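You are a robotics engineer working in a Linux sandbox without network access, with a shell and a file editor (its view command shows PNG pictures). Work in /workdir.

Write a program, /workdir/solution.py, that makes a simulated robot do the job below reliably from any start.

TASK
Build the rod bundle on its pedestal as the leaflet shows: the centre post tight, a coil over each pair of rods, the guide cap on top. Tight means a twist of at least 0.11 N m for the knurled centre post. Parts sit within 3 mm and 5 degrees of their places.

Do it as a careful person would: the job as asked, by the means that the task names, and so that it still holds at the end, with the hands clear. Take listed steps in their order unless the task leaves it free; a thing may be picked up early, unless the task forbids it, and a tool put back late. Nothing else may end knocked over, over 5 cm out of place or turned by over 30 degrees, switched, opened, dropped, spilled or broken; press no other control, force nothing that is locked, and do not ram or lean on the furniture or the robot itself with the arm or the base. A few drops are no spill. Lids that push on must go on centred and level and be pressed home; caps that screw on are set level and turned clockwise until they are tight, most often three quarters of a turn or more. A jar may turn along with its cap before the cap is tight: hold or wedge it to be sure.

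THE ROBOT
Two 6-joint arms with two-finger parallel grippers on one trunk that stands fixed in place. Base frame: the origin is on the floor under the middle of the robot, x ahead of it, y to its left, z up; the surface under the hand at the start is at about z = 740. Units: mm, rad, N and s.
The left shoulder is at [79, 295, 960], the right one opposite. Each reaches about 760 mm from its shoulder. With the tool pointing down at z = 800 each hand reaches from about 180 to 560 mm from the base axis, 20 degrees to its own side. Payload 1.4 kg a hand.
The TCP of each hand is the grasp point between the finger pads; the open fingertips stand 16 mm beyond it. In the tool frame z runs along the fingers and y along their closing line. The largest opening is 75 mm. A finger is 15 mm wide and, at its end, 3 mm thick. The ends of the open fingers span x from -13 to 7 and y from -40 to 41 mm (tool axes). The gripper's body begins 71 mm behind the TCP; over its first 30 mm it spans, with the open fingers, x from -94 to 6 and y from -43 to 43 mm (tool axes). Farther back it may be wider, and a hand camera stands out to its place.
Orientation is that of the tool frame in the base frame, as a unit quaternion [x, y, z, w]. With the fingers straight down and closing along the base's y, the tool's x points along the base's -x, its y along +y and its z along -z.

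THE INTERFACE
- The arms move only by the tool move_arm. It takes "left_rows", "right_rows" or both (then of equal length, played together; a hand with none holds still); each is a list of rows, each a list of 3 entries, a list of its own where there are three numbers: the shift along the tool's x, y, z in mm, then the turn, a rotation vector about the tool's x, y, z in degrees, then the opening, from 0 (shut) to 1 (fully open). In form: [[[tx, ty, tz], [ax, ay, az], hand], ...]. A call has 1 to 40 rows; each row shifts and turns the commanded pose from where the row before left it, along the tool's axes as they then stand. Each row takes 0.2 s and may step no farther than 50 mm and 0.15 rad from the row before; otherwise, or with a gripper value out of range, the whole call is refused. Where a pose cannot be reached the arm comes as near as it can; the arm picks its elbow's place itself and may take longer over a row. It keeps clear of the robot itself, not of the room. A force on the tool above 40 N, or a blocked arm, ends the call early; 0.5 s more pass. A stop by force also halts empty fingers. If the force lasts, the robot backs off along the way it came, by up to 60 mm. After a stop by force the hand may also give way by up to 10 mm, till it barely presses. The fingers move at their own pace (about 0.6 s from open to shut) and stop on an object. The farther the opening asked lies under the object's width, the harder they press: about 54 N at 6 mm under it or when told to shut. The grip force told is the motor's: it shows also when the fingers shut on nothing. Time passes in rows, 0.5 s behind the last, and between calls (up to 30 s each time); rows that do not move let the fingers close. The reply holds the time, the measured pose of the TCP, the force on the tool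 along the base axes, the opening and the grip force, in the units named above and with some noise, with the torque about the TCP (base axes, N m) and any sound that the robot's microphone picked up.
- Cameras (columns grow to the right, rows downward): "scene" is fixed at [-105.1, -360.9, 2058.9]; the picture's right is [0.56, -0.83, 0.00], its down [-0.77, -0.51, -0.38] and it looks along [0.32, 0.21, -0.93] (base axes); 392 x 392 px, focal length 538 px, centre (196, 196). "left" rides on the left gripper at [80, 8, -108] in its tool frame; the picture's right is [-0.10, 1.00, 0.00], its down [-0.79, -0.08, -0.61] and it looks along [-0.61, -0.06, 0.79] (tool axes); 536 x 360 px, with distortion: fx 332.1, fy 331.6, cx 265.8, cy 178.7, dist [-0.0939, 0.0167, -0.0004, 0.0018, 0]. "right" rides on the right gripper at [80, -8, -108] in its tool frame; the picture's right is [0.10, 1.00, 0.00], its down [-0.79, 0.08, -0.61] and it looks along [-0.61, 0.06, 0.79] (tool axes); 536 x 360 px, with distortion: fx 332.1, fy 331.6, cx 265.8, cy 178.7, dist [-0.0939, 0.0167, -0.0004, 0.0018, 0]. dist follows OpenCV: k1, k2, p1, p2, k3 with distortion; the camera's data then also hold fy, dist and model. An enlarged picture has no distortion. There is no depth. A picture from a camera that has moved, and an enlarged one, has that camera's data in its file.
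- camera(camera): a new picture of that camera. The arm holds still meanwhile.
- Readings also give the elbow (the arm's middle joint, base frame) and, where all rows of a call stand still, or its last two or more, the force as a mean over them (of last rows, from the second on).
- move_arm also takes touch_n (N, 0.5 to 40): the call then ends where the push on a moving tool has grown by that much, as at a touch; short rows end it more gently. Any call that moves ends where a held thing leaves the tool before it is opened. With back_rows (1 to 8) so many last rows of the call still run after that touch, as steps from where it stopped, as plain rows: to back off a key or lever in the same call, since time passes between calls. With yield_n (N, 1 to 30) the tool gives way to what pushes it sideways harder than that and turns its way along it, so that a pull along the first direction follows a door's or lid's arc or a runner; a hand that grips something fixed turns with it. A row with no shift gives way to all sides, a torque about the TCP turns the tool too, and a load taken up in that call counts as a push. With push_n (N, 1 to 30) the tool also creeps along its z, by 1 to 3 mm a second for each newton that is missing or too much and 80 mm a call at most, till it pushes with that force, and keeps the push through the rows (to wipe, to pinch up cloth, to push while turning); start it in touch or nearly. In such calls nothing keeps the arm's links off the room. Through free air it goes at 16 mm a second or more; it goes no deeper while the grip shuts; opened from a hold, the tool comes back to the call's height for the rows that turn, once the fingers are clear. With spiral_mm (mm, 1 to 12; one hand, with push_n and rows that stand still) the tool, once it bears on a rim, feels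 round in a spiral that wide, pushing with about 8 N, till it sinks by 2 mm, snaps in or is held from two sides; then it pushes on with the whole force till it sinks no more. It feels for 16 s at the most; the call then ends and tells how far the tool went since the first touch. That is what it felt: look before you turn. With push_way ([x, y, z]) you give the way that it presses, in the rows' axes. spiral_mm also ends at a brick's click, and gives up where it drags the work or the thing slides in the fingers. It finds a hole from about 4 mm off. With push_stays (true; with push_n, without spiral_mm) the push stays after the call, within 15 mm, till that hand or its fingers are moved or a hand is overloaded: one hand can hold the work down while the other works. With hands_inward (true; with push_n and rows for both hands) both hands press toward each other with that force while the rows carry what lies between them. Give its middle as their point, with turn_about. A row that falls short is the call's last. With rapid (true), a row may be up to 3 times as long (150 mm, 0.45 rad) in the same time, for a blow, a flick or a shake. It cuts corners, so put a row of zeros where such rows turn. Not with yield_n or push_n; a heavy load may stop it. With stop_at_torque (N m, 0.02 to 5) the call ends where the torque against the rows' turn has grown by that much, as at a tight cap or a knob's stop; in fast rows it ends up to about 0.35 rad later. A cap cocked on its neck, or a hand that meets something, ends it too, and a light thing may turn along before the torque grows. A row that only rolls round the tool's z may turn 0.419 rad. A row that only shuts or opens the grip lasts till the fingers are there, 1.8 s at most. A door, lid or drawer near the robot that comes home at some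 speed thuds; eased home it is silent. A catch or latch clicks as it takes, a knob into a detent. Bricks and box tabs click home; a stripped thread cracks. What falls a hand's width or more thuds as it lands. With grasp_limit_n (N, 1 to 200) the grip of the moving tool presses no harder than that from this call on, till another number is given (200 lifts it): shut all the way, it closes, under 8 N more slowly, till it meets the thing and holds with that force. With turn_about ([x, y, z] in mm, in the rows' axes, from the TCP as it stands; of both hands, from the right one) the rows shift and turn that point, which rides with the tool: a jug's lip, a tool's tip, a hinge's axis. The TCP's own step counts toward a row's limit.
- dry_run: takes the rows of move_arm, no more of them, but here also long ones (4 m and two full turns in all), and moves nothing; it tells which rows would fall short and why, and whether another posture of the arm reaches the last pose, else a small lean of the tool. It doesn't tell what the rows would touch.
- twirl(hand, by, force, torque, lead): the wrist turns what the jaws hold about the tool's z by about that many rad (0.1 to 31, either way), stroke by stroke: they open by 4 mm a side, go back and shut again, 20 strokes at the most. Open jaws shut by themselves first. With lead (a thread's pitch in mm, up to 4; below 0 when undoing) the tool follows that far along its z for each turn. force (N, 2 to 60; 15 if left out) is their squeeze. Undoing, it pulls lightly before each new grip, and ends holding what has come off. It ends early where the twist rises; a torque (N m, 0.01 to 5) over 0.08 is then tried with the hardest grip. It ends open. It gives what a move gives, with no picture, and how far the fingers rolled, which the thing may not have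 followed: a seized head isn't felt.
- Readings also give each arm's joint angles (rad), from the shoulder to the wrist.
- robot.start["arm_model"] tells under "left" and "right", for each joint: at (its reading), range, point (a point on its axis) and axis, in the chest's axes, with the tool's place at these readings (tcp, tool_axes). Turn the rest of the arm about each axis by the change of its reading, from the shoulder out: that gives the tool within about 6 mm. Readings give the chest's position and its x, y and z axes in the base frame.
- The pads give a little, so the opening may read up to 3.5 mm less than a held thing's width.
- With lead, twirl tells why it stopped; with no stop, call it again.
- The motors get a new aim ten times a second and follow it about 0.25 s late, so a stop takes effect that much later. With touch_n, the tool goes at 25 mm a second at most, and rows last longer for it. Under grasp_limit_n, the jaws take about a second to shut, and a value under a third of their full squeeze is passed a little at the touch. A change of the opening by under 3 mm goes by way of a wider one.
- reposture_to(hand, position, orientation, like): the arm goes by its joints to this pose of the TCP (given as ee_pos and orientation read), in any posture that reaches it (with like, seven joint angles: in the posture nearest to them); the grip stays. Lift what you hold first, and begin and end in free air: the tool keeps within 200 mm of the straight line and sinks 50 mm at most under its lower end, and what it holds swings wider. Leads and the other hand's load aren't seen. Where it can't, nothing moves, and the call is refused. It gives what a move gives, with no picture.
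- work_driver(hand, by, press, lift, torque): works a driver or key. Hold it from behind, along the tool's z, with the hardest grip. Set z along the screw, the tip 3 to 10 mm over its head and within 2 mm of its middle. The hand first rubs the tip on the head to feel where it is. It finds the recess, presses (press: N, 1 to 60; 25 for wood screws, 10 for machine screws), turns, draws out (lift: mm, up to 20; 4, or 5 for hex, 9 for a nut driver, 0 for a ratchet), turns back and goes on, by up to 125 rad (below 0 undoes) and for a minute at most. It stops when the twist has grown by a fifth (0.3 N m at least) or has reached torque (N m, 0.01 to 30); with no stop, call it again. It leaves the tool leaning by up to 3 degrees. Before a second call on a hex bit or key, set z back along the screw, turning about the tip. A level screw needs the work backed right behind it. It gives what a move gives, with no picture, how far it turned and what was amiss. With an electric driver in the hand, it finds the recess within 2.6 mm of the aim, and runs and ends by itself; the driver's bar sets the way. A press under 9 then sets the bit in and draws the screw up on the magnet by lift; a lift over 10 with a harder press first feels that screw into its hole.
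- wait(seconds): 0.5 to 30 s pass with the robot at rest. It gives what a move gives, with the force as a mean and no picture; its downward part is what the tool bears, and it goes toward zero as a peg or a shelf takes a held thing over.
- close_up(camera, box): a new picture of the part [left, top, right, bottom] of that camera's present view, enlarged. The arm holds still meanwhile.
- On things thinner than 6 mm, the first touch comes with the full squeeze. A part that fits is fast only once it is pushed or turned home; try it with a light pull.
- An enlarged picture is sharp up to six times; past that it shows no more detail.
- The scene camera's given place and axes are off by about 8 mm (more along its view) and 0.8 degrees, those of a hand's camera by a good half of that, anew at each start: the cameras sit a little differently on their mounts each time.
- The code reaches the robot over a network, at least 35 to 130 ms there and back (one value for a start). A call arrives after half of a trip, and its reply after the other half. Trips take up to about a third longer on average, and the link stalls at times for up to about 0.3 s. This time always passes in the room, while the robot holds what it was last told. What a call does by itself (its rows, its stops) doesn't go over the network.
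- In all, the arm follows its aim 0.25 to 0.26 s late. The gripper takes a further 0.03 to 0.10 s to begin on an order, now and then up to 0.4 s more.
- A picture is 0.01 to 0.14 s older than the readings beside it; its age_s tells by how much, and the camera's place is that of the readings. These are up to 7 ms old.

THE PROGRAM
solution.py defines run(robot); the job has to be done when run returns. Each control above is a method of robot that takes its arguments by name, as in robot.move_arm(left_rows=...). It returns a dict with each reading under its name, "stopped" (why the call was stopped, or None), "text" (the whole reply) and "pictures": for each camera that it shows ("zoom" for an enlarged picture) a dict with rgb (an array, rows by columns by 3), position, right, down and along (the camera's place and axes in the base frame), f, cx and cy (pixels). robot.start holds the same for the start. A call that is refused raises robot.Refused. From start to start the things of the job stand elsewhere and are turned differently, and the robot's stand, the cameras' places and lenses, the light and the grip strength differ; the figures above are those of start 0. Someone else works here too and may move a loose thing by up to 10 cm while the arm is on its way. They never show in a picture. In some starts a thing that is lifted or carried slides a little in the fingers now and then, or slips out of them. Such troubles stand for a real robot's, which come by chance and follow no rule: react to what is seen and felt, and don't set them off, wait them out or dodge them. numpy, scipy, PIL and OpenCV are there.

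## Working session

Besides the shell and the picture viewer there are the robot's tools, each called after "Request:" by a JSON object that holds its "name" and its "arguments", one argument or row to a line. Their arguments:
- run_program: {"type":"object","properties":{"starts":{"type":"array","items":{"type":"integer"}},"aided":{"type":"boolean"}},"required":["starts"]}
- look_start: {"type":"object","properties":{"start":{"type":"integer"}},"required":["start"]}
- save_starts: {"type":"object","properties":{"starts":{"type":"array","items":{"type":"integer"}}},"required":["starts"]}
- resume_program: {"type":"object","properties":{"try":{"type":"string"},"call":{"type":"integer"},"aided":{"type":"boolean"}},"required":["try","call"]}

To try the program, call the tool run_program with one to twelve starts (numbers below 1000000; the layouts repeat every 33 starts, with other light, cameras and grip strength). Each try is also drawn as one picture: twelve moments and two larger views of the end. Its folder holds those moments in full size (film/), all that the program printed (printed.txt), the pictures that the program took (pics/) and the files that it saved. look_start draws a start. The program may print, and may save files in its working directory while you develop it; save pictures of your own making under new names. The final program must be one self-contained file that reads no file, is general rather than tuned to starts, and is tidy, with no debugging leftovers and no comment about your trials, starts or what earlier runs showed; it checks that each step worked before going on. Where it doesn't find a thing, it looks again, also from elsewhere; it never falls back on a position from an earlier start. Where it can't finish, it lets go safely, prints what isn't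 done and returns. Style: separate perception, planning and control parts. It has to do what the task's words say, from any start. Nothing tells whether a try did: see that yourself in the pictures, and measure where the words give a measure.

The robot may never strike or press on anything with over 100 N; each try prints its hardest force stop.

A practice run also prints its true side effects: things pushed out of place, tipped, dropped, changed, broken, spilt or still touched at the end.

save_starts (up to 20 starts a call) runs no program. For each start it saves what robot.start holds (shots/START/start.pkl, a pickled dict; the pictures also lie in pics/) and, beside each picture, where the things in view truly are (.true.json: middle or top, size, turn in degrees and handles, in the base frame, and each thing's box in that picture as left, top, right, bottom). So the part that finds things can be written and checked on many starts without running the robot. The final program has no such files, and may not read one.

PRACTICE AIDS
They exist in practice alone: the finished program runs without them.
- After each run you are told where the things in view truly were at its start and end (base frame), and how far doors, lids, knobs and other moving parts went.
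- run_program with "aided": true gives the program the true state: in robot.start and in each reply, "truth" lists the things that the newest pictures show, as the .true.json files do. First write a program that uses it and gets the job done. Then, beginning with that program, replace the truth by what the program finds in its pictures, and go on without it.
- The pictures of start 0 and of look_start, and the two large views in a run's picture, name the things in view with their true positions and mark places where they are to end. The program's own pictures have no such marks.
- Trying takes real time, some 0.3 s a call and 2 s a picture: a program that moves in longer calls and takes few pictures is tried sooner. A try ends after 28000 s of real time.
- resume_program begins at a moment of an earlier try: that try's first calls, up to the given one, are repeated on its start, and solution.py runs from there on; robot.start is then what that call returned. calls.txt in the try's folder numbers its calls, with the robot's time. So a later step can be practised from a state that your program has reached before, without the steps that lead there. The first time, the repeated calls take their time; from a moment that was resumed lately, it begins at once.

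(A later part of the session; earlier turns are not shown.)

```bash
cd /workdir && ls && wc -l src/* && cat src/a_geometry.py src/b_shapes.py
```

```text
build.sh
dev
mont.py
pics
runs
shots
solution.py
src
src_old1
start0
tab.py
v
  105 src/a_geometry.py
  394 src/b_shapes.py
  128 src/c_robot.py
  148 src/d_vision.py
  247 src/e_finding.py
  359 src/f_planning.py
  168 src/g_control.py
  402 src/h_job.py
 1951 total
"""Builds the rod bundle on its pedestal: collar, centre post, eight rods, four coils, guide cap.

The file has six parts: geometry, models of the things and of the robot, perception, planning,
control, and the job itself.  Lengths are in mm, angles in rad, poses are 4 x 4 matrices.
"""
from copy import copy
from dataclasses import dataclass, replace

import cv2
import numpy as np
from scipy.optimize import least_squares
from scipy.spatial.transform import Rotation

# =====================================================================================
# Geometry
# =====================================================================================
DEG = np.pi / 180
UP = np.array([0.0, 0.0, 1.0])
TABLE_Z = 740.0


def pose(R, p=(0, 0, 0)):
    R, p = np.asarray(R, float), np.asarray(p, float)
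    T = np.zeros(np.broadcast_shapes(R.shape[:-2], p.shape[:-1]) + (4, 4))
    T[..., :3, :3], T[..., :3, 3], T[..., 3, 3] = R, p, 1
    return T


def shift(p):
    return pose(np.eye(3), p)


def rise(height):
    return shift(np.multiply.outer(height, UP))


def turn(axis, angle):
    i, j = {"x": (1, 2), "y": (2, 0), "z": (0, 1)}[axis]
    T = np.zeros(np.shape(angle) + (4, 4)) + np.eye(4)
    T[..., i, i] = T[..., j, j] = np.cos(angle)
    T[..., j, i], T[..., i, j] = np.sin(angle), -np.sin(angle)
    return T


def inverse(T):
    R = np.swapaxes(T[..., :3, :3], -1, -2)
    return pose(R, -(R @ T[..., :3, 3:])[..., 0])


def apply(T, P):
    """Points P (..., 3) carried by one pose, or points (n, 3) carried by each of many poses."""
    moved = np.asarray(P, float) @ np.swapaxes(T[..., :3, :3], -1, -2)
    return moved + (T[:3, 3] if T.ndim == 2 else T[..., None, :3, 3])


def twist(x):
    """The pose for a shift x[:3] and a rotation vector x[3:]."""
    return pose(Rotation.from_rotvec(x[..., 3:]).as_matrix(), x[..., :3])


def untwist(T):
    return np.concatenate([T[..., :3, 3], Rotation.from_matrix(T[..., :3, :3]).as_rotvec()], -1)


def unit(v):
    v = np.asarray(v, float)
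    return v / (np.linalg.norm(v, axis=-1, keepdims=True) + 1e-12)


def distance(a, b):
    return np.linalg.norm(np.subtract(a, b), axis=-1)


def angle_between(a, b):
    return np.arccos(np.clip((unit(a) * unit(b)).sum(-1), -1, 1))


def aligning(a, b):
    """The smallest rotation that takes direction a to direction b."""
    return twist(np.r_[0, 0, 0, unit(np.cross(a, b)) * angle_between(a, b)])


def turned_about(T, rotation, point):
    return shift(point) @ rotation @ shift(-np.asarray(point)) @ T


def spread(T, mm, degrees, frame=None):
    """Covariance of a twist of T, from deviations along and about the axes of another frame.

    Without a frame, these are the world's axes at T's origin."""
    between = inverse(T) @ (shift(T[:3, 3]) if frame is None else frame)
    R = between[:3, :3]
    A = np.block([[R, np.cross(between[:3, 3], R.T).T], [np.zeros((3, 3)), R]])
    A = A * np.r_[np.ones(3) * mm, np.ones(3) * degrees * DEG]
    return A @ A.T


def grid(*axes):
    """All combinations of the given values, one flat array for each."""
    return [a.ravel() for a in np.meshgrid(*axes, indexing="ij")]


def hand_down(yaw, pitch):
    """Fingers down, then leaning by pitch toward the direction yaw; the camera is on the other side."""
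    return turn("z", yaw) @ turn("y", np.pi - pitch)


# =====================================================================================
# Models of the things
# =====================================================================================
# An edge sample is a row of nine numbers: the point, the outward normal of the plane through the
# edge and the eye, and the way the colour changes outward (zero where any change will do).
ANY, BRIGHTER, LESS_RED, LESS_BLUE = np.array([(0, 0, 0), (1 / 3, 1 / 3, 1 / 3), (-0.7, 0.7, 0), (0.5, 0.5, -1)])


def edge_samples(P, tangent, outward, eye, change):
    normal = unit(np.cross(tangent, P - eye))
    normal *= np.where((normal * outward).sum(-1) < 0, -1, 1)[:, None]
    return np.c_[P, normal, np.tile(change, (len(P), 1))]


def circle(radius, centre, count):
    a = (np.arange(count) + 0.5) * 2 * np.pi / count
    return np.c_[np.cos(a), np.sin(a), 0 * a] * radius + centre


def ring_edge(radius, centre, count, eye, change=ANY, outward=None):
    radial = circle(1, (0, 0, 0), count)
    return edge_samples(radial * radius + centre, np.cross(UP, radial),
                        radial if outward is None else outward, eye, change)


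def line_edge(a, b, outward, count, eye, change=ANY):
    return edge_samples(np.linspace(a, b, count + 2)[1:-1], np.subtract(b, a), np.array(outward), eye, change)


def flank_edges(cone, eye, count, change=ANY, centre=(0, 0, 0)):
    """The two outlines of a cone (r0, z0, r1, z1) along z."""
    r0, z0, r1, z1 = cone
    x, y, z = eye - centre
    cosine = (r0 + (r1 - r0) / (z1 - z0) * (z - z0)) / (np.hypot(x, y) + 1e-9)
    edges = [np.zeros((0, 9))]
    for side in (1, -1) if abs(cosine) < 0.95 else ():
        a = np.arctan2(y, x) + side * np.arccos(cosine)
        out = np.array([np.cos(a), np.sin(a), 0])
        edges.append(line_edge(out * r0 + UP * z0 + centre, out * r1 + UP * z1 + centre, out, count, eye, change))
    return np.vstack(edges)


def box_edges(centre, half, eye, count, change):
    """The outline of a box."""
    edges = []
    for along, (u, v) in enumerate(((1, 2), (0, 2), (0, 1))):
        for a, b in ((1, 1), (1, -1), (-1, 1), (-1, -1)):
            out = a * np.eye(3)[u] + b * np.eye(3)[v]
            middle, reach = centre + out * half, np.eye(3)[along] * half
            if ((eye - middle)[u] * a > 0) != ((eye - middle)[v] * b > 0):
                edges.append(line_edge(middle - reach, middle + reach, out, count, eye, change))
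    return np.vstack(edges)


def joined_distance(*outside):
    """Signed distance to the common part of solids whose faces meet squarely."""
    outside = np.array(outside)
    return np.linalg.norm(np.maximum(outside, 0), axis=0) + np.minimum(outside.max(0), 0)


def box_distance(P, centre, half):
    return joined_distance(*np.moveaxis(abs(P - centre) - half, -1, 0))


def box_corners(centre, half):
    return np.stack(grid(*[(-1, 1)] * 3), -1) * half + centre


def resting(yaws, tilts=(0,), headings=(0,)):
    yaw, tilt, heading = grid(yaws, tilts, headings)
    return turn("z", heading * DEG) @ turn("y", tilt * DEG) @ turn("z", yaw * DEG)


# The holes for the rods, pair by pair, and the middles of the pairs.
PAIR_RADIUS, PAIR_HALF = 28.37, 9.77
QUARTERS = turn("z", np.arange(4) * np.pi / 2)
HOLES = apply(QUARTERS, [(PAIR_RADIUS, -PAIR_HALF, 0), (PAIR_RADIUS, PAIR_HALF, 0)]).reshape(8, 3)


PAD = np.array([1.0, 0.0, 8.0])  # the middle of the finger pads in the tool's frame


@dataclass(frozen=True)
class Grip:
    """A way to hold a thing: the pads at a height on its axis, the hand at any of these angles to it."""

    height: float
    width: float
    cost: float = 0.0
    spins: range = range(0, 360, 15)
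    pitches: range = range(-30, 91, 10)
    depth: float = 8.0  # how far the fingertips reach past the axis

    def frames(self):
        """Poses of the tool in the thing's frame."""
        spin, pitch = grid(self.spins, self.pitches)
        return rise(self.height) @ hand_down(spin * DEG, pitch * DEG) @ shift((-PAD[0], 0, self.depth - 16))


class Shape:
    """A kind of thing in its own frame.  By default it is a stack of cones along z."""

    name = colour = ""
    cones = rims = ()
    postures = resting((0,))      # how it is mostly found
    upsets = np.zeros((0, 4, 4))  # how else it may have come to rest
    spins = (0,)                  # turns about z that the outline doesn't tell apart
    blur = 0.05                   # how far its edges may lie from the model's
    weight = 0.0                  # in N
    grips = ()
    alike = resting((0,))         # turns that leave it the same
    foot = np.zeros(3)            # the middle of its underside
    wobble = 6.0                  # by how many degrees it may be off a posture
    play = (0.3, 0.3)             # how far it may be off its seat, in mm and degrees along each axis

    def __init__(self):
        self.all_postures = np.vstack([self.postures, self.upsets])
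        self.pieces = self.convex_pieces()
        self.corners = np.vstack(self.pieces)
        self.middle = (self.corners.min(0) + self.corners.max(0)) / 2
        self.size = 2 * distance(self.corners, self.middle).max()

    def convex_pieces(self):
        return [np.vstack([circle(r0, UP * z0, 24), circle(r1, UP * z1, 24)]) for r0, z0, r1, z1 in self.cones]

    def standing(self, posture, floor):
        """The pose in this posture that has its middle over the origin and its lowest point at floor."""
        T = posture @ shift(-self.middle)
        return rise(floor - apply(T, self.corners)[:, 2].min()) @ T

    def spheres(self, T):
        """Small spheres over the surface, for the thing at pose T."""
        points = np.vstack([circle(np.interp(z, (z0, z1), (r0, r1)), UP * z, int(4 + r0 / 1.5))
                            for r0, z0, r1, z1 in self.cones for z in np.linspace(z0, z1, int(2 + (z1 - z0) / 9))])
        return np.c_[apply(T, points), np.full(len(points), 0.5)]

    def distance(self, P):
        r, z = np.hypot(P[..., 0], P[..., 1]), P[..., 2]
        return np.min([joined_distance(r - np.interp(z, (z0, z1), (r0, r1)), np.maximum(z0 - z, z - z1))
                       for r0, z0, r1, z1 in self.cones], axis=0)

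    def edges(self, eye):
        edges = [ring_edge(r, UP * z, int(16 + 1.5 * r), eye) for r, z in self.rims]
        edges += [flank_edges(cone, eye, int((cone[3] - cone[1]) / 3)) for cone in self.cones]
        return np.vstack(edges)


class Pedestal(Shape):
    """Origin in the middle of the plate's top."""

    name, colour = "pedestal", "cream"
    RADIUS, PLATE, HEIGHT = 81.4, 8.0, 32.0
    SOCKET, SOCKET_HEIGHT, BORE, SCREW, SCREW_AT = 24.05, 10.0, 15.45, 3.9, 55.9
    cones = ((RADIUS, -PLATE, RADIUS, 0),)
    spins = range(-45, 45, 15)

    def convex_pieces(self):
        return super().convex_pieces() + [circle(60, -UP * self.HEIGHT, 12)]

    def socket(self):
        return UP * self.SOCKET_HEIGHT / 2, np.array([self.SOCKET, self.SOCKET, self.SOCKET_HEIGHT / 2])

    def distance(self, P):
        plate = joined_distance(np.hypot(P[..., 0], P[..., 1]) - self.RADIUS, P[..., 2])
        hollow = self.BORE - abs(P[..., :2]).max(-1)
        return np.minimum(plate, np.maximum(box_distance(P, *self.socket()), hollow))

    def edges(self, eye):
        top = ring_edge(self.RADIUS, (0, 0, 0), 100, eye)
        under = ring_edge(self.RADIUS, -UP * self.PLATE, 100, eye)
        facing = (top[:, :3] * (eye - top[:, :3])).sum(1) > 0
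        edges = [top[~facing], under[facing], box_edges(*self.socket(), eye, 10, BRIGHTER)]
        for Q in QUARTERS:
            edges.append(ring_edge(self.SCREW, Q[:3, 0] * self.SCREW_AT, 12, eye, BRIGHTER))
            edges.append(line_edge(*apply(Q, [(self.BORE, -self.BORE, 0), (self.BORE, self.BORE, 0)]),
                                   -Q[:3, 0], 6, eye, BRIGHTER))
        return np.vstack(edges)


class Rack(Shape):
    """The block that the rods stand in; origin in the middle of its top."""

    name, colour = "rack", "cream"
    HALF = np.array([42.0, 78.0, 9.0])
    HOLE, DEPTH = 4.7, 16.0
    PLACES = np.stack(grid((-22.0,  22.0), (-57.0, -19.0, 19.0, 57.0), (0.0,)), -1)
    postures = resting(range(-90, 90, 10))
    wobble = (0.5, 0.5, 6)

    def convex_pieces(self):
        return [box_corners(-UP * self.HALF, self.HALF)]

    def distance(self, P):
        return box_distance(P, -UP * self.HALF, self.HALF)

    def edges(self, eye):
        return box_edges(-UP * self.HALF, self.HALF, eye, 16, ANY)


class Leaflet(Shape):
    """The leaning sheet with the room under it; origin in the middle of its lower edge."""

    name, colour = "leaflet", "white"
    WIDTH, LENGTH, FOOT, SLOPE = 420.0, 308.0, 175.0, unit((0.5, 0, 0.866))

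    def sheet(self, across, up):
        return np.outer(across, (0, 1, 0)) + np.outer(up, self.SLOPE)

    def convex_pieces(self):
        sheet = self.sheet(*grid((-self.WIDTH / 2, self.WIDTH / 2), (0, self.LENGTH)))
        return [sheet, box_corners((self.FOOT / 2, 0, 2), np.array([self.FOOT / 2, self.WIDTH / 2, 2]))]

    def distance(self, P):
        return joined_distance(P @ np.cross(self.SLOPE, (0, 1, 0)), abs(P[..., 1]) - self.WIDTH / 2,
                               P[..., 2] - self.LENGTH * self.SLOPE[2], P[..., 0] - 200)


class Collar(Shape):
    """Origin in the middle of the disc's top.  The square foot counts as round."""

    name, colour = "collar", "white"
    DISC, FOOT, HUB, STUD, HOLE, DEPTH = 24.0, 9.0, 20.0, 32.0, 5.0, 20.0
    cones = ((14, -DISC - FOOT, 14, -DISC), (44, -DISC, 44, 0), (12, 0, 12, HUB), (4, HUB, 4, STUD))
    rims = ((44, 0), (44, -DISC), (12, HUB), (3, STUD))
    postures = np.vstack([resting((0,)), resting((0,), (15,), range(0, 360, 60))])
    upsets = resting((0,), (90, 144), range(0, 360, 20))
    spins = range(-45, 45, 9)
    weight, play = 4.5, ((0.4, 0.4, 0.3), (0.2, 0.2, 2))
    grips, alike, foot = (Grip(13, 24),), QUARTERS, -UP * (DISC + FOOT)

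    def edges(self, eye):
        return np.vstack([super().edges(eye)] + [ring_edge(self.HOLE, c, 12, eye, BRIGHTER) for c in HOLES])


class Cap(Shape):
    """Origin in the middle of the disc's top."""

    name, colour = "cap", "black"
    DISC, HOLE = 8.0, 5.0
    cones = ((39, -DISC, 39, 0), (7, 0, 7, 9.5), (12, 9.5, 12, 24.5), (12, 24.5, 10.5, 26))
    rims = ((39, 0), (39, -DISC), (12, 9.5), (10.5, 26))
    postures = np.vstack([resting((0,)), resting((0,), (10,), range(0, 360, 90))])
    upsets = resting((0,), (137, 180), range(0, 360, 20))
    spins = range(-45, 45, 9)
    weight, play = 1.0, ((1, 1, 0.5), (1, 1, 2))
    grips, alike, foot = (Grip(16, 24),), QUARTERS, -UP * DISC

    def edges(self, eye):
        return np.vstack([super().edges(eye)] + [ring_edge(self.HOLE, c, 12, eye) for c in HOLES])


class Post(Shape):
    """Origin in the middle of the underside."""

    name, colour = "post", "brass"
    LENGTH, THREAD, LEAD = 64.0, 5.0, 1.25
    LOOSE = 38.0  # an opening at which the fingers swing freely round it
    cones = ((11, 0, 11, 26), (11, 26, 5, 30), (5, 30, 5, 61), (8, 61, 8, LENGTH))
    rims = ((11, 0), (11, 26), (8, 61), (8, LENGTH - 0.7))
    postures = np.vstack([resting((0,)), resting((0,), (60, 94), range(0, 360, 15))])
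    weight = 1.0
    grips, alike = (Grip(17, 22), Grip(14, 22, 1, depth=5), Grip(45, 10, 3)), resting(range(0, 360, 15))


class Rod(Shape):
    """Origin in the middle of the lower end; the blue nose is at the top."""

    name, colour = "rod", "rod"
    RADIUS, LENGTH, NOSE, TAPER, TIP = 3.7, 120.0, 100.0, 113.0, 1.5
    cones = ((RADIUS, 0, RADIUS, TAPER), (RADIUS, TAPER, TIP, LENGTH))
    upsets = resting((0,), (75, 90), range(0, 360, 6))
    blur = 0.15
    weight, play = 0.5, (0.4, (1.2, 1.2, 0.1))
    grips, alike = (Grip(100, 2 * RADIUS),), resting(range(0, 360, 15))

    def edges(self, eye):
        return np.vstack([flank_edges((self.RADIUS, 0, self.RADIUS, self.NOSE), eye, 24),
                          flank_edges((self.RADIUS, self.NOSE, self.RADIUS, self.TAPER), eye, 5, LESS_BLUE),
                          flank_edges((self.RADIUS, self.TAPER, self.TIP, self.LENGTH), eye, 4, LESS_BLUE),
                          ring_edge(self.TIP, UP * self.LENGTH, 12, eye, LESS_BLUE, UP),
                          ring_edge(self.RADIUS, UP * self.NOSE, 20, eye, LESS_BLUE, -UP),
                          ring_edge(self.RADIUS, (0, 0, 0), 24, eye)])


class Coil(Shape):
    """A flat tube along z, wide along y; origin in its middle."""

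    name, colour = "coil", "copper"
    OUTER, INNER, HALF = 9.75, 6.0, 17.0
    postures = np.vstack([resting(range(0, 180, 12)), resting((0,), (90,), range(0, 180, 12))])
    upsets = resting((90,), (90,), range(0, 180, 12))
    blur = 0.3
    grips = tuple(Grip(height, width, cost, spins, range(-180, 180, 10), depth)
                  for width, spins in ((39, range(0, 360, 180)), (19.5, range(90, 360, 180)))
                  for height, depth, cost in ((7, 8, 0), (0, 5, 1)))
    weight, play = 0.5, ((1.5, 1.5, 0.5), (0.7, 0.7, 5))
    alike, foot = resting((0, 180), (0, 180)), -UP * HALF

    def outline(self, radius, z):
        ring = circle(radius, UP * z, 24)
        return ring + np.outer(np.sign(ring[:, 1]), (0, PAIR_HALF, 0))

    def convex_pieces(self):
        return [np.vstack([self.outline(self.OUTER, z) for z in (-self.HALF, self.HALF)])]

    def spheres(self, T):
        points = np.vstack([self.outline(self.OUTER, z)[::2] for z in np.linspace(-self.HALF, self.HALF, 4)])
        return np.c_[apply(T, points), np.full(len(points), 0.5)]

    def distance(self, P):
        r = np.hypot(P[..., 0], np.maximum(abs(P[..., 1]) - PAIR_HALF, 0))
        return joined_distance(np.maximum(r - self.OUTER, self.INNER - r), abs(P[..., 2]) - self.HALF)

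    def rim(self, radius, z, eye, change):
        edges = []
        for side in (1, -1):
            end = ring_edge(radius, (0, side * PAIR_HALF, z), 28, eye, change)
            edges += [end[side * end[:, 1] > PAIR_HALF],
                      line_edge((side * radius, -PAIR_HALF, z), (side * radius, PAIR_HALF, z), (side, 0, 0), 8,
                                eye, change)]
        return np.vstack(edges)

    def edges(self, eye):
        edges = []
        for side in (1, -1):
            rim = self.rim(self.OUTER, side * self.HALF, eye, LESS_RED)
            behind = rim[:, None, :3] + unit(rim[:, :3] - eye)[:, None] * [[1], [3], [6]]
            flanks = flank_edges((self.OUTER, -self.HALF, self.OUTER, self.HALF), eye, 10, LESS_RED,
                                 (0, side * PAIR_HALF, 0))
            edges += [rim[(self.distance(behind) > -0.15).all(1)], flanks[side * flanks[:, 1] > PAIR_HALF]]
        return np.vstack(edges + [self.rim(self.INNER, np.sign(eye[2]) * self.HALF, eye, BRIGHTER)])


class Fingertips(Shape):
    """The outlines of the two finger ends as the hand's own camera sees them, in the tool's frame."""

    def __init__(self, opening):
        self.opening = opening
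        super().__init__()

    def convex_pieces(self):
        return [box_corners(UP * 8, (6, self.opening / 2, 8))]

    def distance(self, P):
        return np.ones(P.shape[:-1])

    def edges(self, eye):
        (z0, back0, front0, thick0), (z1, back1, front1, thick1) = Gripper.CUTS[:2]
        edges = []
        for side in (1, -1):
            pad = side * self.opening / 2
            tip = (front0, pad + side * thick0, z0)
            x0, x1 = (back0, back1) if side * (pad - eye[1]) > 0 else (front0, front1)
            edges += [line_edge((front0, pad, z0), tip, UP, 4, eye, BRIGHTER),
                      line_edge(tip, (front1, pad + side * thick1, z1), (0, side, 0), 10, eye, BRIGHTER),
                      line_edge((x0, pad, z0), (x1, pad, z1), (0, -side, 0), 10, eye, BRIGHTER)]
        return np.vstack(edges)


PEDESTAL, RACK, LEAFLET = Pedestal(), Rack(), Leaflet()
COLLAR, POST, ROD, COIL, CAP = Collar(), Post(), Rod(), Coil(), Cap()


@dataclass(eq=False)
class Thing:
    """One thing with its pose, the covariance of a twist of that pose, and how well it matched a picture."""

    shape: Shape
    pose: np.ndarray
    cov: np.ndarray = None
    score: float = 0.0       # the share of its edges that were found
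    found: int = 0           # their number
    fitted: bool = False     # it is in its place for good
    inspected: bool = False  # it has been seen from close by

    @property
    def middle(self):
        return apply(self.pose, self.shape.middle)

    @property
    def tilt(self):
        return angle_between(self.pose[:3, 2], UP)

    @property
    def top(self):
        return apply(self.pose, UP * self.shape.corners[:, 2].max())

    def pieces(self):
        return [apply(self.pose, piece) for piece in self.shape.pieces]

    def distance(self, P):
        return self.shape.distance(apply(inverse(self.pose), P))
```

```bash
cd /workdir && cat src/c_robot.py src/g_control.py
```

```text
# =====================================================================================
# Model of the robot
# =====================================================================================
class Kinematics:
    """One arm: the ideal linkage that the readings follow, and the true one as calibrated."""

    SHOULDER, UPPER_ARM, FOREARM, WRIST, TCP = 20.0, 264.0, (-60.0, 0.0, 245.0), 74.0, (44.0, 0.0, 166.3)
    LOW = np.array([-2.58, -1.53, 0.36, -1.53, 0.04, -2.05])
    HIGH = np.array([3.01, 2.05, 3.05, 1.53, 3.10, 2.05])
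    MASSES = ((1, 1.2, (0, 0, 132)), (2, 0.9, (-50, 0, 120)), (3, 0.45, (0, 0, 50)),
              (4, 0.35, (0, 0, 20)), (5, 0.7, (10, 0, 70)))
    # Expected size of the errors: joint offsets, sag per N m, place of the base, place of the tool.
    ERROR_SIZE = np.r_[[2.5 * DEG] * 6, np.array([0.01, 0.15, 0.2, 0.6, 0.6, 0.6]) * DEG,
                       12, 4, 5, np.array([0.4, 1.2, 0.1]) * DEG, [1.5] * 3, [0.5 * DEG] * 3]

    def __init__(self, side):
        self.sign = 1.0 if side == "right" else -1.0
        self.base = np.array([60.0, -300.0 * self.sign, 960.0])
        self.errors = np.zeros(24)

    def links(self, q):
        """Frames of the six links and of the tool."""
        q = np.moveaxis(q, -1, 0)
        frames = [shift(self.base) @ turn("z", self.sign * q[0])]
        for offset, joint in (((self.SHOULDER, 0, 0), turn("y", q[1])),
                              ((0, 0, self.UPPER_ARM), turn("y", q[2])),
                              (self.FOREARM, turn("y", q[3])),
                              ((0, 0, self.WRIST), turn("x", self.sign * (q[4] - np.pi / 2))),
                              ((0, 0, 0), turn("z", self.sign * q[5])),
                              (self.TCP, np.eye(4))):
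            frames.append(frames[-1] @ shift(offset) @ joint)
        return frames

    def ideal_tool(self, q):
        return self.links(q)[-1]

    def ideal_joints(self, T):
        """Joint angles for a pose of the ideal linkage; out of reach, the elbow comes out straight."""
        wrist = T[..., :3, 3] - T[..., :3, :3] @ self.TCP - self.base
        swing = np.arctan2(wrist[..., 1], wrist[..., 0])
        R = turn("z", -swing) @ T
        pitch = (np.arctan2(R[..., 0, 2], R[..., 2, 2]) + 1) % (2 * np.pi) - 1
        lean = -np.arcsin(np.clip(R[..., 1, 2], -1, 1))
        roll = np.arctan2(R[..., 1, 0], R[..., 1, 1])
        x = np.hypot(wrist[..., 0], wrist[..., 1]) - self.SHOULDER - self.WRIST * np.sin(pitch)
        z = wrist[..., 2] - self.WRIST * np.cos(pitch)
        a, b = self.UPPER_ARM, np.linalg.norm(self.FOREARM)
        bend = np.arccos(np.clip((x * x + z * z - a * a - b * b) / (2 * a * b), -1, 1))
        shoulder = np.arctan2(x, z) - np.arctan2(b * np.sin(bend), a + b * np.cos(bend))
        elbow = bend + np.arctan2(-self.FOREARM[0], self.FOREARM[2])
        return np.stack([self.sign * swing, shoulder, elbow, pitch - shoulder - elbow,
                         np.pi / 2 + self.sign * lean, self.sign * roll], -1)

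    def gravity_torque(self, q):
        frames, torque = self.links(q), np.zeros(np.shape(q))
        for link, mass, centre in self.MASSES:
            place = frames[link][..., :3, :] @ np.r_[centre, 1]
            for joint, axis, sign in ((1, 1, 1), (2, 1, 1), (3, 1, 1), (4, 0, self.sign), (5, 2, self.sign)):
                if joint <= link:
                    moment = np.cross(place - frames[joint][..., :3, 3], -9.81e-3 * mass * UP)
                    torque[..., joint] += sign * (moment * frames[joint][..., :3, axis]).sum(-1)
        return torque

    def _ends(self):
        return turned_about(np.eye(4), twist(self.errors[12:18]), self.base), twist(self.errors[18:])

    def tool(self, q, torque=None):
        """Where the tool truly is at these readings."""
        torque = self.gravity_torque(q) if torque is None else torque
        base, tool = self._ends()
        return base @ self.ideal_tool(q + self.errors[:6] + self.errors[6:12] * torque) @ tool

    def joints(self, T):
        """The readings at which the tool truly is at T."""
        base, tool = self._ends()
        q = self.ideal_joints(inverse(base) @ T @ inverse(tool)) - self.errors[:6]
        return q - self.errors[6:12] * self.gravity_torque(q)

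    def margin(self, q):
        """How far the joints are from their limits and the elbow from being straight."""
        stretched = q[..., 2] + self.errors[2] - self.LOW[2]
        return np.minimum(np.minimum(q - self.LOW, self.HIGH - q).min(-1), stretched)


class Gripper:
    """The hand in the tool's frame: convex pieces for what it hides, spheres for what it may touch."""

    FULL = 75.0
    # Cuts through a finger: z, least x, greatest x, thickness.
    CUTS = np.array([(16, -3.7, 7, 2.85), (0, -17.8, 7.5, 5.35), (-12, -34, 7.5, 7.4), (-22, -51, 7.5, 11.5),
                     (-35, -94, 7.5, 16.5), (-58, -94, 7.5, 22)])

    def __init__(self, camera_place):
        finger = []
        for z in np.r_[16:-23:-3.8, -29:-59:-7]:
            low, high, thick = (np.interp(-z, -self.CUTS[:, 0], self.CUTS[:, k]) for k in (1, 2, 3))
            radius = min(thick / 2, 5.5)
            along = np.linspace(low + radius, high - radius, int((high - low) / max(3.5, 1.5 * radius)) + 1)
            finger += [(x, y, z, radius) for x in along for y in {radius, thick - radius}]
        self.finger = np.array(finger)
        body = [(x, y, z, 14) for x in np.linspace(-82, -5, 6) for y in np.linspace(-36, 36, 6) for z in (-72, -88)]
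        body += [(-44, 0, z, 33) for z in (-105, -130, -155)]
        body += [(*(camera_place + (4, 0, -6)), 23)]
        body += [(*p, 12) for p in np.linspace(camera_place + (0, 0, -12), (-10, 0, -110), 7)]
        self.body = np.array(body)

    def spheres(self, opening):
        finger = self.finger + (0, opening / 2, 0, 0)
        return np.vstack([finger, finger * (1, -1, 1, 1), self.body])

    def pieces(self, opening):
        pieces = [np.array([(x, y, z) for x in (-95, 8) for y in (-50, 50) for z in (-56, -95)])]
        for side in (1, -1):
            for cuts in zip(self.CUTS, self.CUTS[1:]):
                pieces.append(np.array([(x, side * (opening / 2 + y), z) for z, low, high, thick in cuts
                                        for x in (low, high) for y in (0, thick)]))
        return pieces


def arm_spheres(kinematics, q):
    """Spheres around the forearm and the wrist, for each row of joint angles."""
    frames = kinematics.links(q)
    along = [(2, (-60, 0, z), 40) for z in (0, 60, 120, 180, 245)] + [(3, (0, 0, 35), 42), (4, (0, 0, 0), 42)]
    centres = np.stack([frames[link][..., :3, :] @ np.r_[p, 1] for link, p, _ in along], -2)
    radii = np.broadcast_to([[r] for *_, r in along], centres.shape[:-1] + (1,))
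    return np.concatenate([centres, radii], -1)


# =====================================================================================
# Control
# =====================================================================================
class Stopped(Setback):
    """The robot ended a move early."""


class Arm:
    """One arm with its hand and camera.  Poses are the true ones, as far as the calibration knows them."""

    FRICTION = np.array([0.15, 0.45, 0.2, 0.25, 0.2, 0.15]) * DEG  # how far each motor trails its command
    BACKLASH = np.array([0.15, 0.03, 0.0, 0.02, 0.06, 0.07]) * DEG  # how far each link trails its motor
    STIFFNESS = np.array([80, 80, 80, 10, 10, 10]) * 1000.0         # N mm per rad

    def __init__(self, robot, side):
        self.robot, self.side = robot, side
        self.kinematics = Kinematics(side)
        self.motors, self.slack, self.lead, self.brace = None, np.zeros(6), np.zeros(6), np.zeros(6)
        self.read(robot.start)
        self.wanted = self.joints
        self.lens = {key: robot.start["pictures"][side][key] for key in ("f", "cx", "cy")}
        self.picture_size = np.array(robot.start["pictures"][side]["rgb"].shape[1::-1])
        self.given_mount = inverse(self.kinematics.ideal_tool(self.motors)) @ camera_pose(robot.start["pictures"][side])
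        self.mount = self.given_mount
        self.gripper = Gripper(self.mount[:3, 3])
        self.opening = self.width
        self.palette = self.held = None
        self.gripped = 0.0  # the opening at which the held thing was taken
        self.bearing = 0.0  # the weight that hangs in the hand

    # ---- readings
    def read(self, reply):
        angles = np.delete(reply[self.side + "_joint angles"], 2)
        self.read_motors(pose(self.kinematics.ideal_tool(angles)[:3, :3], reply[self.side + "_ee_pos"]))
        self.width = reply[self.side + "_grip_width"]
        self.force = np.array(reply[self.side + "_wrist_force"])
        self.moment = np.array(reply[self.side + "_moment"])

    def read_motors(self, reading):
        motors = self.kinematics.ideal_joints(reading)
        if self.motors is not None:
            self.slack = np.clip(self.slack + self.motors - motors, -self.BACKLASH, self.BACKLASH)
        self.motors = motors

    @property
    def joints(self):
        return self.motors + self.slack

    @property
    def tool(self):
        return self.kinematics.tool(self.joints)

    @property
    def load(self):
        """The held thing in the world's frame."""
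        return replace(self.held, pose=self.tool @ self.held.pose)

    @property
    def holds(self):
        """Whether the fingers still have what they took."""
        return self.held is not None and self.width > 0.6 * self.gripped

    def raised(self, swing, yaw=0.0, pitch=15 * DEG, radius=260.0, height=290.0):
        """Joint angles for the hand high over the table; swing and yaw count toward the other arm."""
        kinematics = self.kinematics
        place = kinematics.base * (1, 1, 0) + (radius, 0, TABLE_Z + height)
        q = kinematics.ideal_joints(shift(place) @ hand_down(kinematics.sign * yaw, pitch))
        return q + np.eye(6)[0] * swing

    # ---- pictures
    def look(self, point=None, mm=None):
        """A picture of the whole view, or of so many mm around a point, with the hand masked out."""
        box = np.r_[0, 0, self.picture_size]
        if point is not None:
            local = apply(inverse(self.tool @ self.mount), point)
            flat = local[:2] / max(local[2], 1)
            centre = flat * (1 - 0.08 * min(flat @ flat, 1)) * self.lens["f"] + (self.lens["cx"], self.lens["cy"])
            half = np.clip(mm * self.lens["f"] / max(local[2], 1) / self.picture_size[1], 1 / 6, 1) * self.picture_size / 2
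            centre = np.clip(centre, half, self.picture_size - half)
            box = np.r_[centre - half, centre + half]
        picture = self.robot.close_up(camera=self.side, box=[int(round(b)) for b in box])["pictures"]["zoom"]
        self.read_motors(camera_pose(picture) @ inverse(self.given_mount))
        return self.reseat(View(picture, None), self.joints)

    def reseat(self, view, joints):
        """A view of this hand's camera, placed by the present calibration."""
        view, tool = copy(view), self.kinematics.tool(joints)
        view.camera, view.hidden = tool @ self.mount, 0 * view.hidden
        return view.without([apply(tool, piece) for piece in self.gripper.pieces(self.width)])

    # ---- moves
    def anchor(self):
        """Takes up what the arm is off its aim, so that the next move is reckoned from where it is."""
        self.wanted = self.joints

    def send(self, rows, may_stop=False, **options):
        for first in range(0, len(rows), 40):
            try:
                reply = self.robot.move_arm(**{self.side + "_rows": rows[first:first + 40]}, **options)
            except self.robot.Refused as refusal:
                raise Setback(f"a move was refused: {refusal}")
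            self.read(reply)
            if reply["stopped"] or "short by" in reply["text"]:
                self.wanted, self.lead = self.joints, np.zeros(6)
                if may_stop:
                    return reply
                raise Stopped(reply["stopped"] or "a pose was out of reach")
        return reply

    def sag(self, q):
        """How far the soft joints give under the weight in the hand."""
        if not self.bearing:
            return np.zeros(6)
        heights = apply(self.kinematics.ideal_tool(q + 1e-4 * np.eye(7, 6)), [self.held.middle])[:, 0, 2]
        return self.bearing * (heights[:6] - heights[6]) / 1e-4 / self.STIFFNESS

    def rows(self, path, rest=0, pace=1):
        """Rows for a path of joint angles.  Each joint is led by what friction, backlash and load hold it back."""
        commands = [self.wanted + self.lead + self.brace]
        for q in path:
            most = self.FRICTION + self.BACKLASH
            self.lead, self.wanted, self.brace = np.clip(self.lead + 2 * (q - self.wanted), -most, most), q, self.sag(q)
            commands.extend(joint_line(self.kinematics, commands[-1], q + self.lead + self.brace, 48 * pace, 0.145 * pace))
        tools = self.kinematics.ideal_tool(np.array(commands + commands[-1:] * rest))
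        return [[move[:3].tolist(), (move[3:] / DEG).tolist(), float(np.clip(self.opening / Gripper.FULL, 0, 1))]
                for move in untwist(inverse(tools[:-1]) @ tools[1:])]

    def follow(self, path, rest=0, **options):
        return self.send(self.rows(path, rest, 3 if options.get("rapid") else 1), **options)

    def travel(self, scene, goal):
        """Goes to joint angles by a free route."""
        self.anchor()
        path = [self.wanted]
        for leg in plan_route(scene, self, goal):
            for q in leg[::-1][::2][::-1]:
                path.extend(joint_line(self.kinematics, path[-1], q, 44 if self.held is None else 36, 0.14))
            path.append(path[-1])
        self.follow(path[1:])

    def straight(self, goal, step=10.0, **options):
        """Moves the tool in a straight line from where it was last sent."""
        return self.follow(tool_line(self.kinematics, self.kinematics.tool(self.wanted), goal, step), **options)

    def settle(self, goal, tolerance=1.0, point=(0, 0, 0), tries=4):
        """Corrects until a point of the tool's frame is so near its place at the goal; gives what is left."""
        for attempt in range(tries + 1):
            miss = distance(apply(self.tool, point), apply(goal, point))
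            if miss < tolerance or attempt == tries:
                return miss
            self.anchor()
            self.straight(goal, 4.0)

    def feel(self, radius, force):
        """Presses down and feels round in a spiral until the held thing sinks in."""
        self.follow([], rest=3, push_n=force, spiral_mm=radius, push_way=(-self.tool[2, :3]).tolist(), may_stop=True)
        self.anchor()

    def relax(self):
        """Stops pressing on, or bearing, what the hand touches."""
        self.bearing = 0.0
        self.follow([self.joints])

    def set_opening(self, opening, **options):
        self.opening = float(opening)
        self.follow([], rest=1, **options)
```

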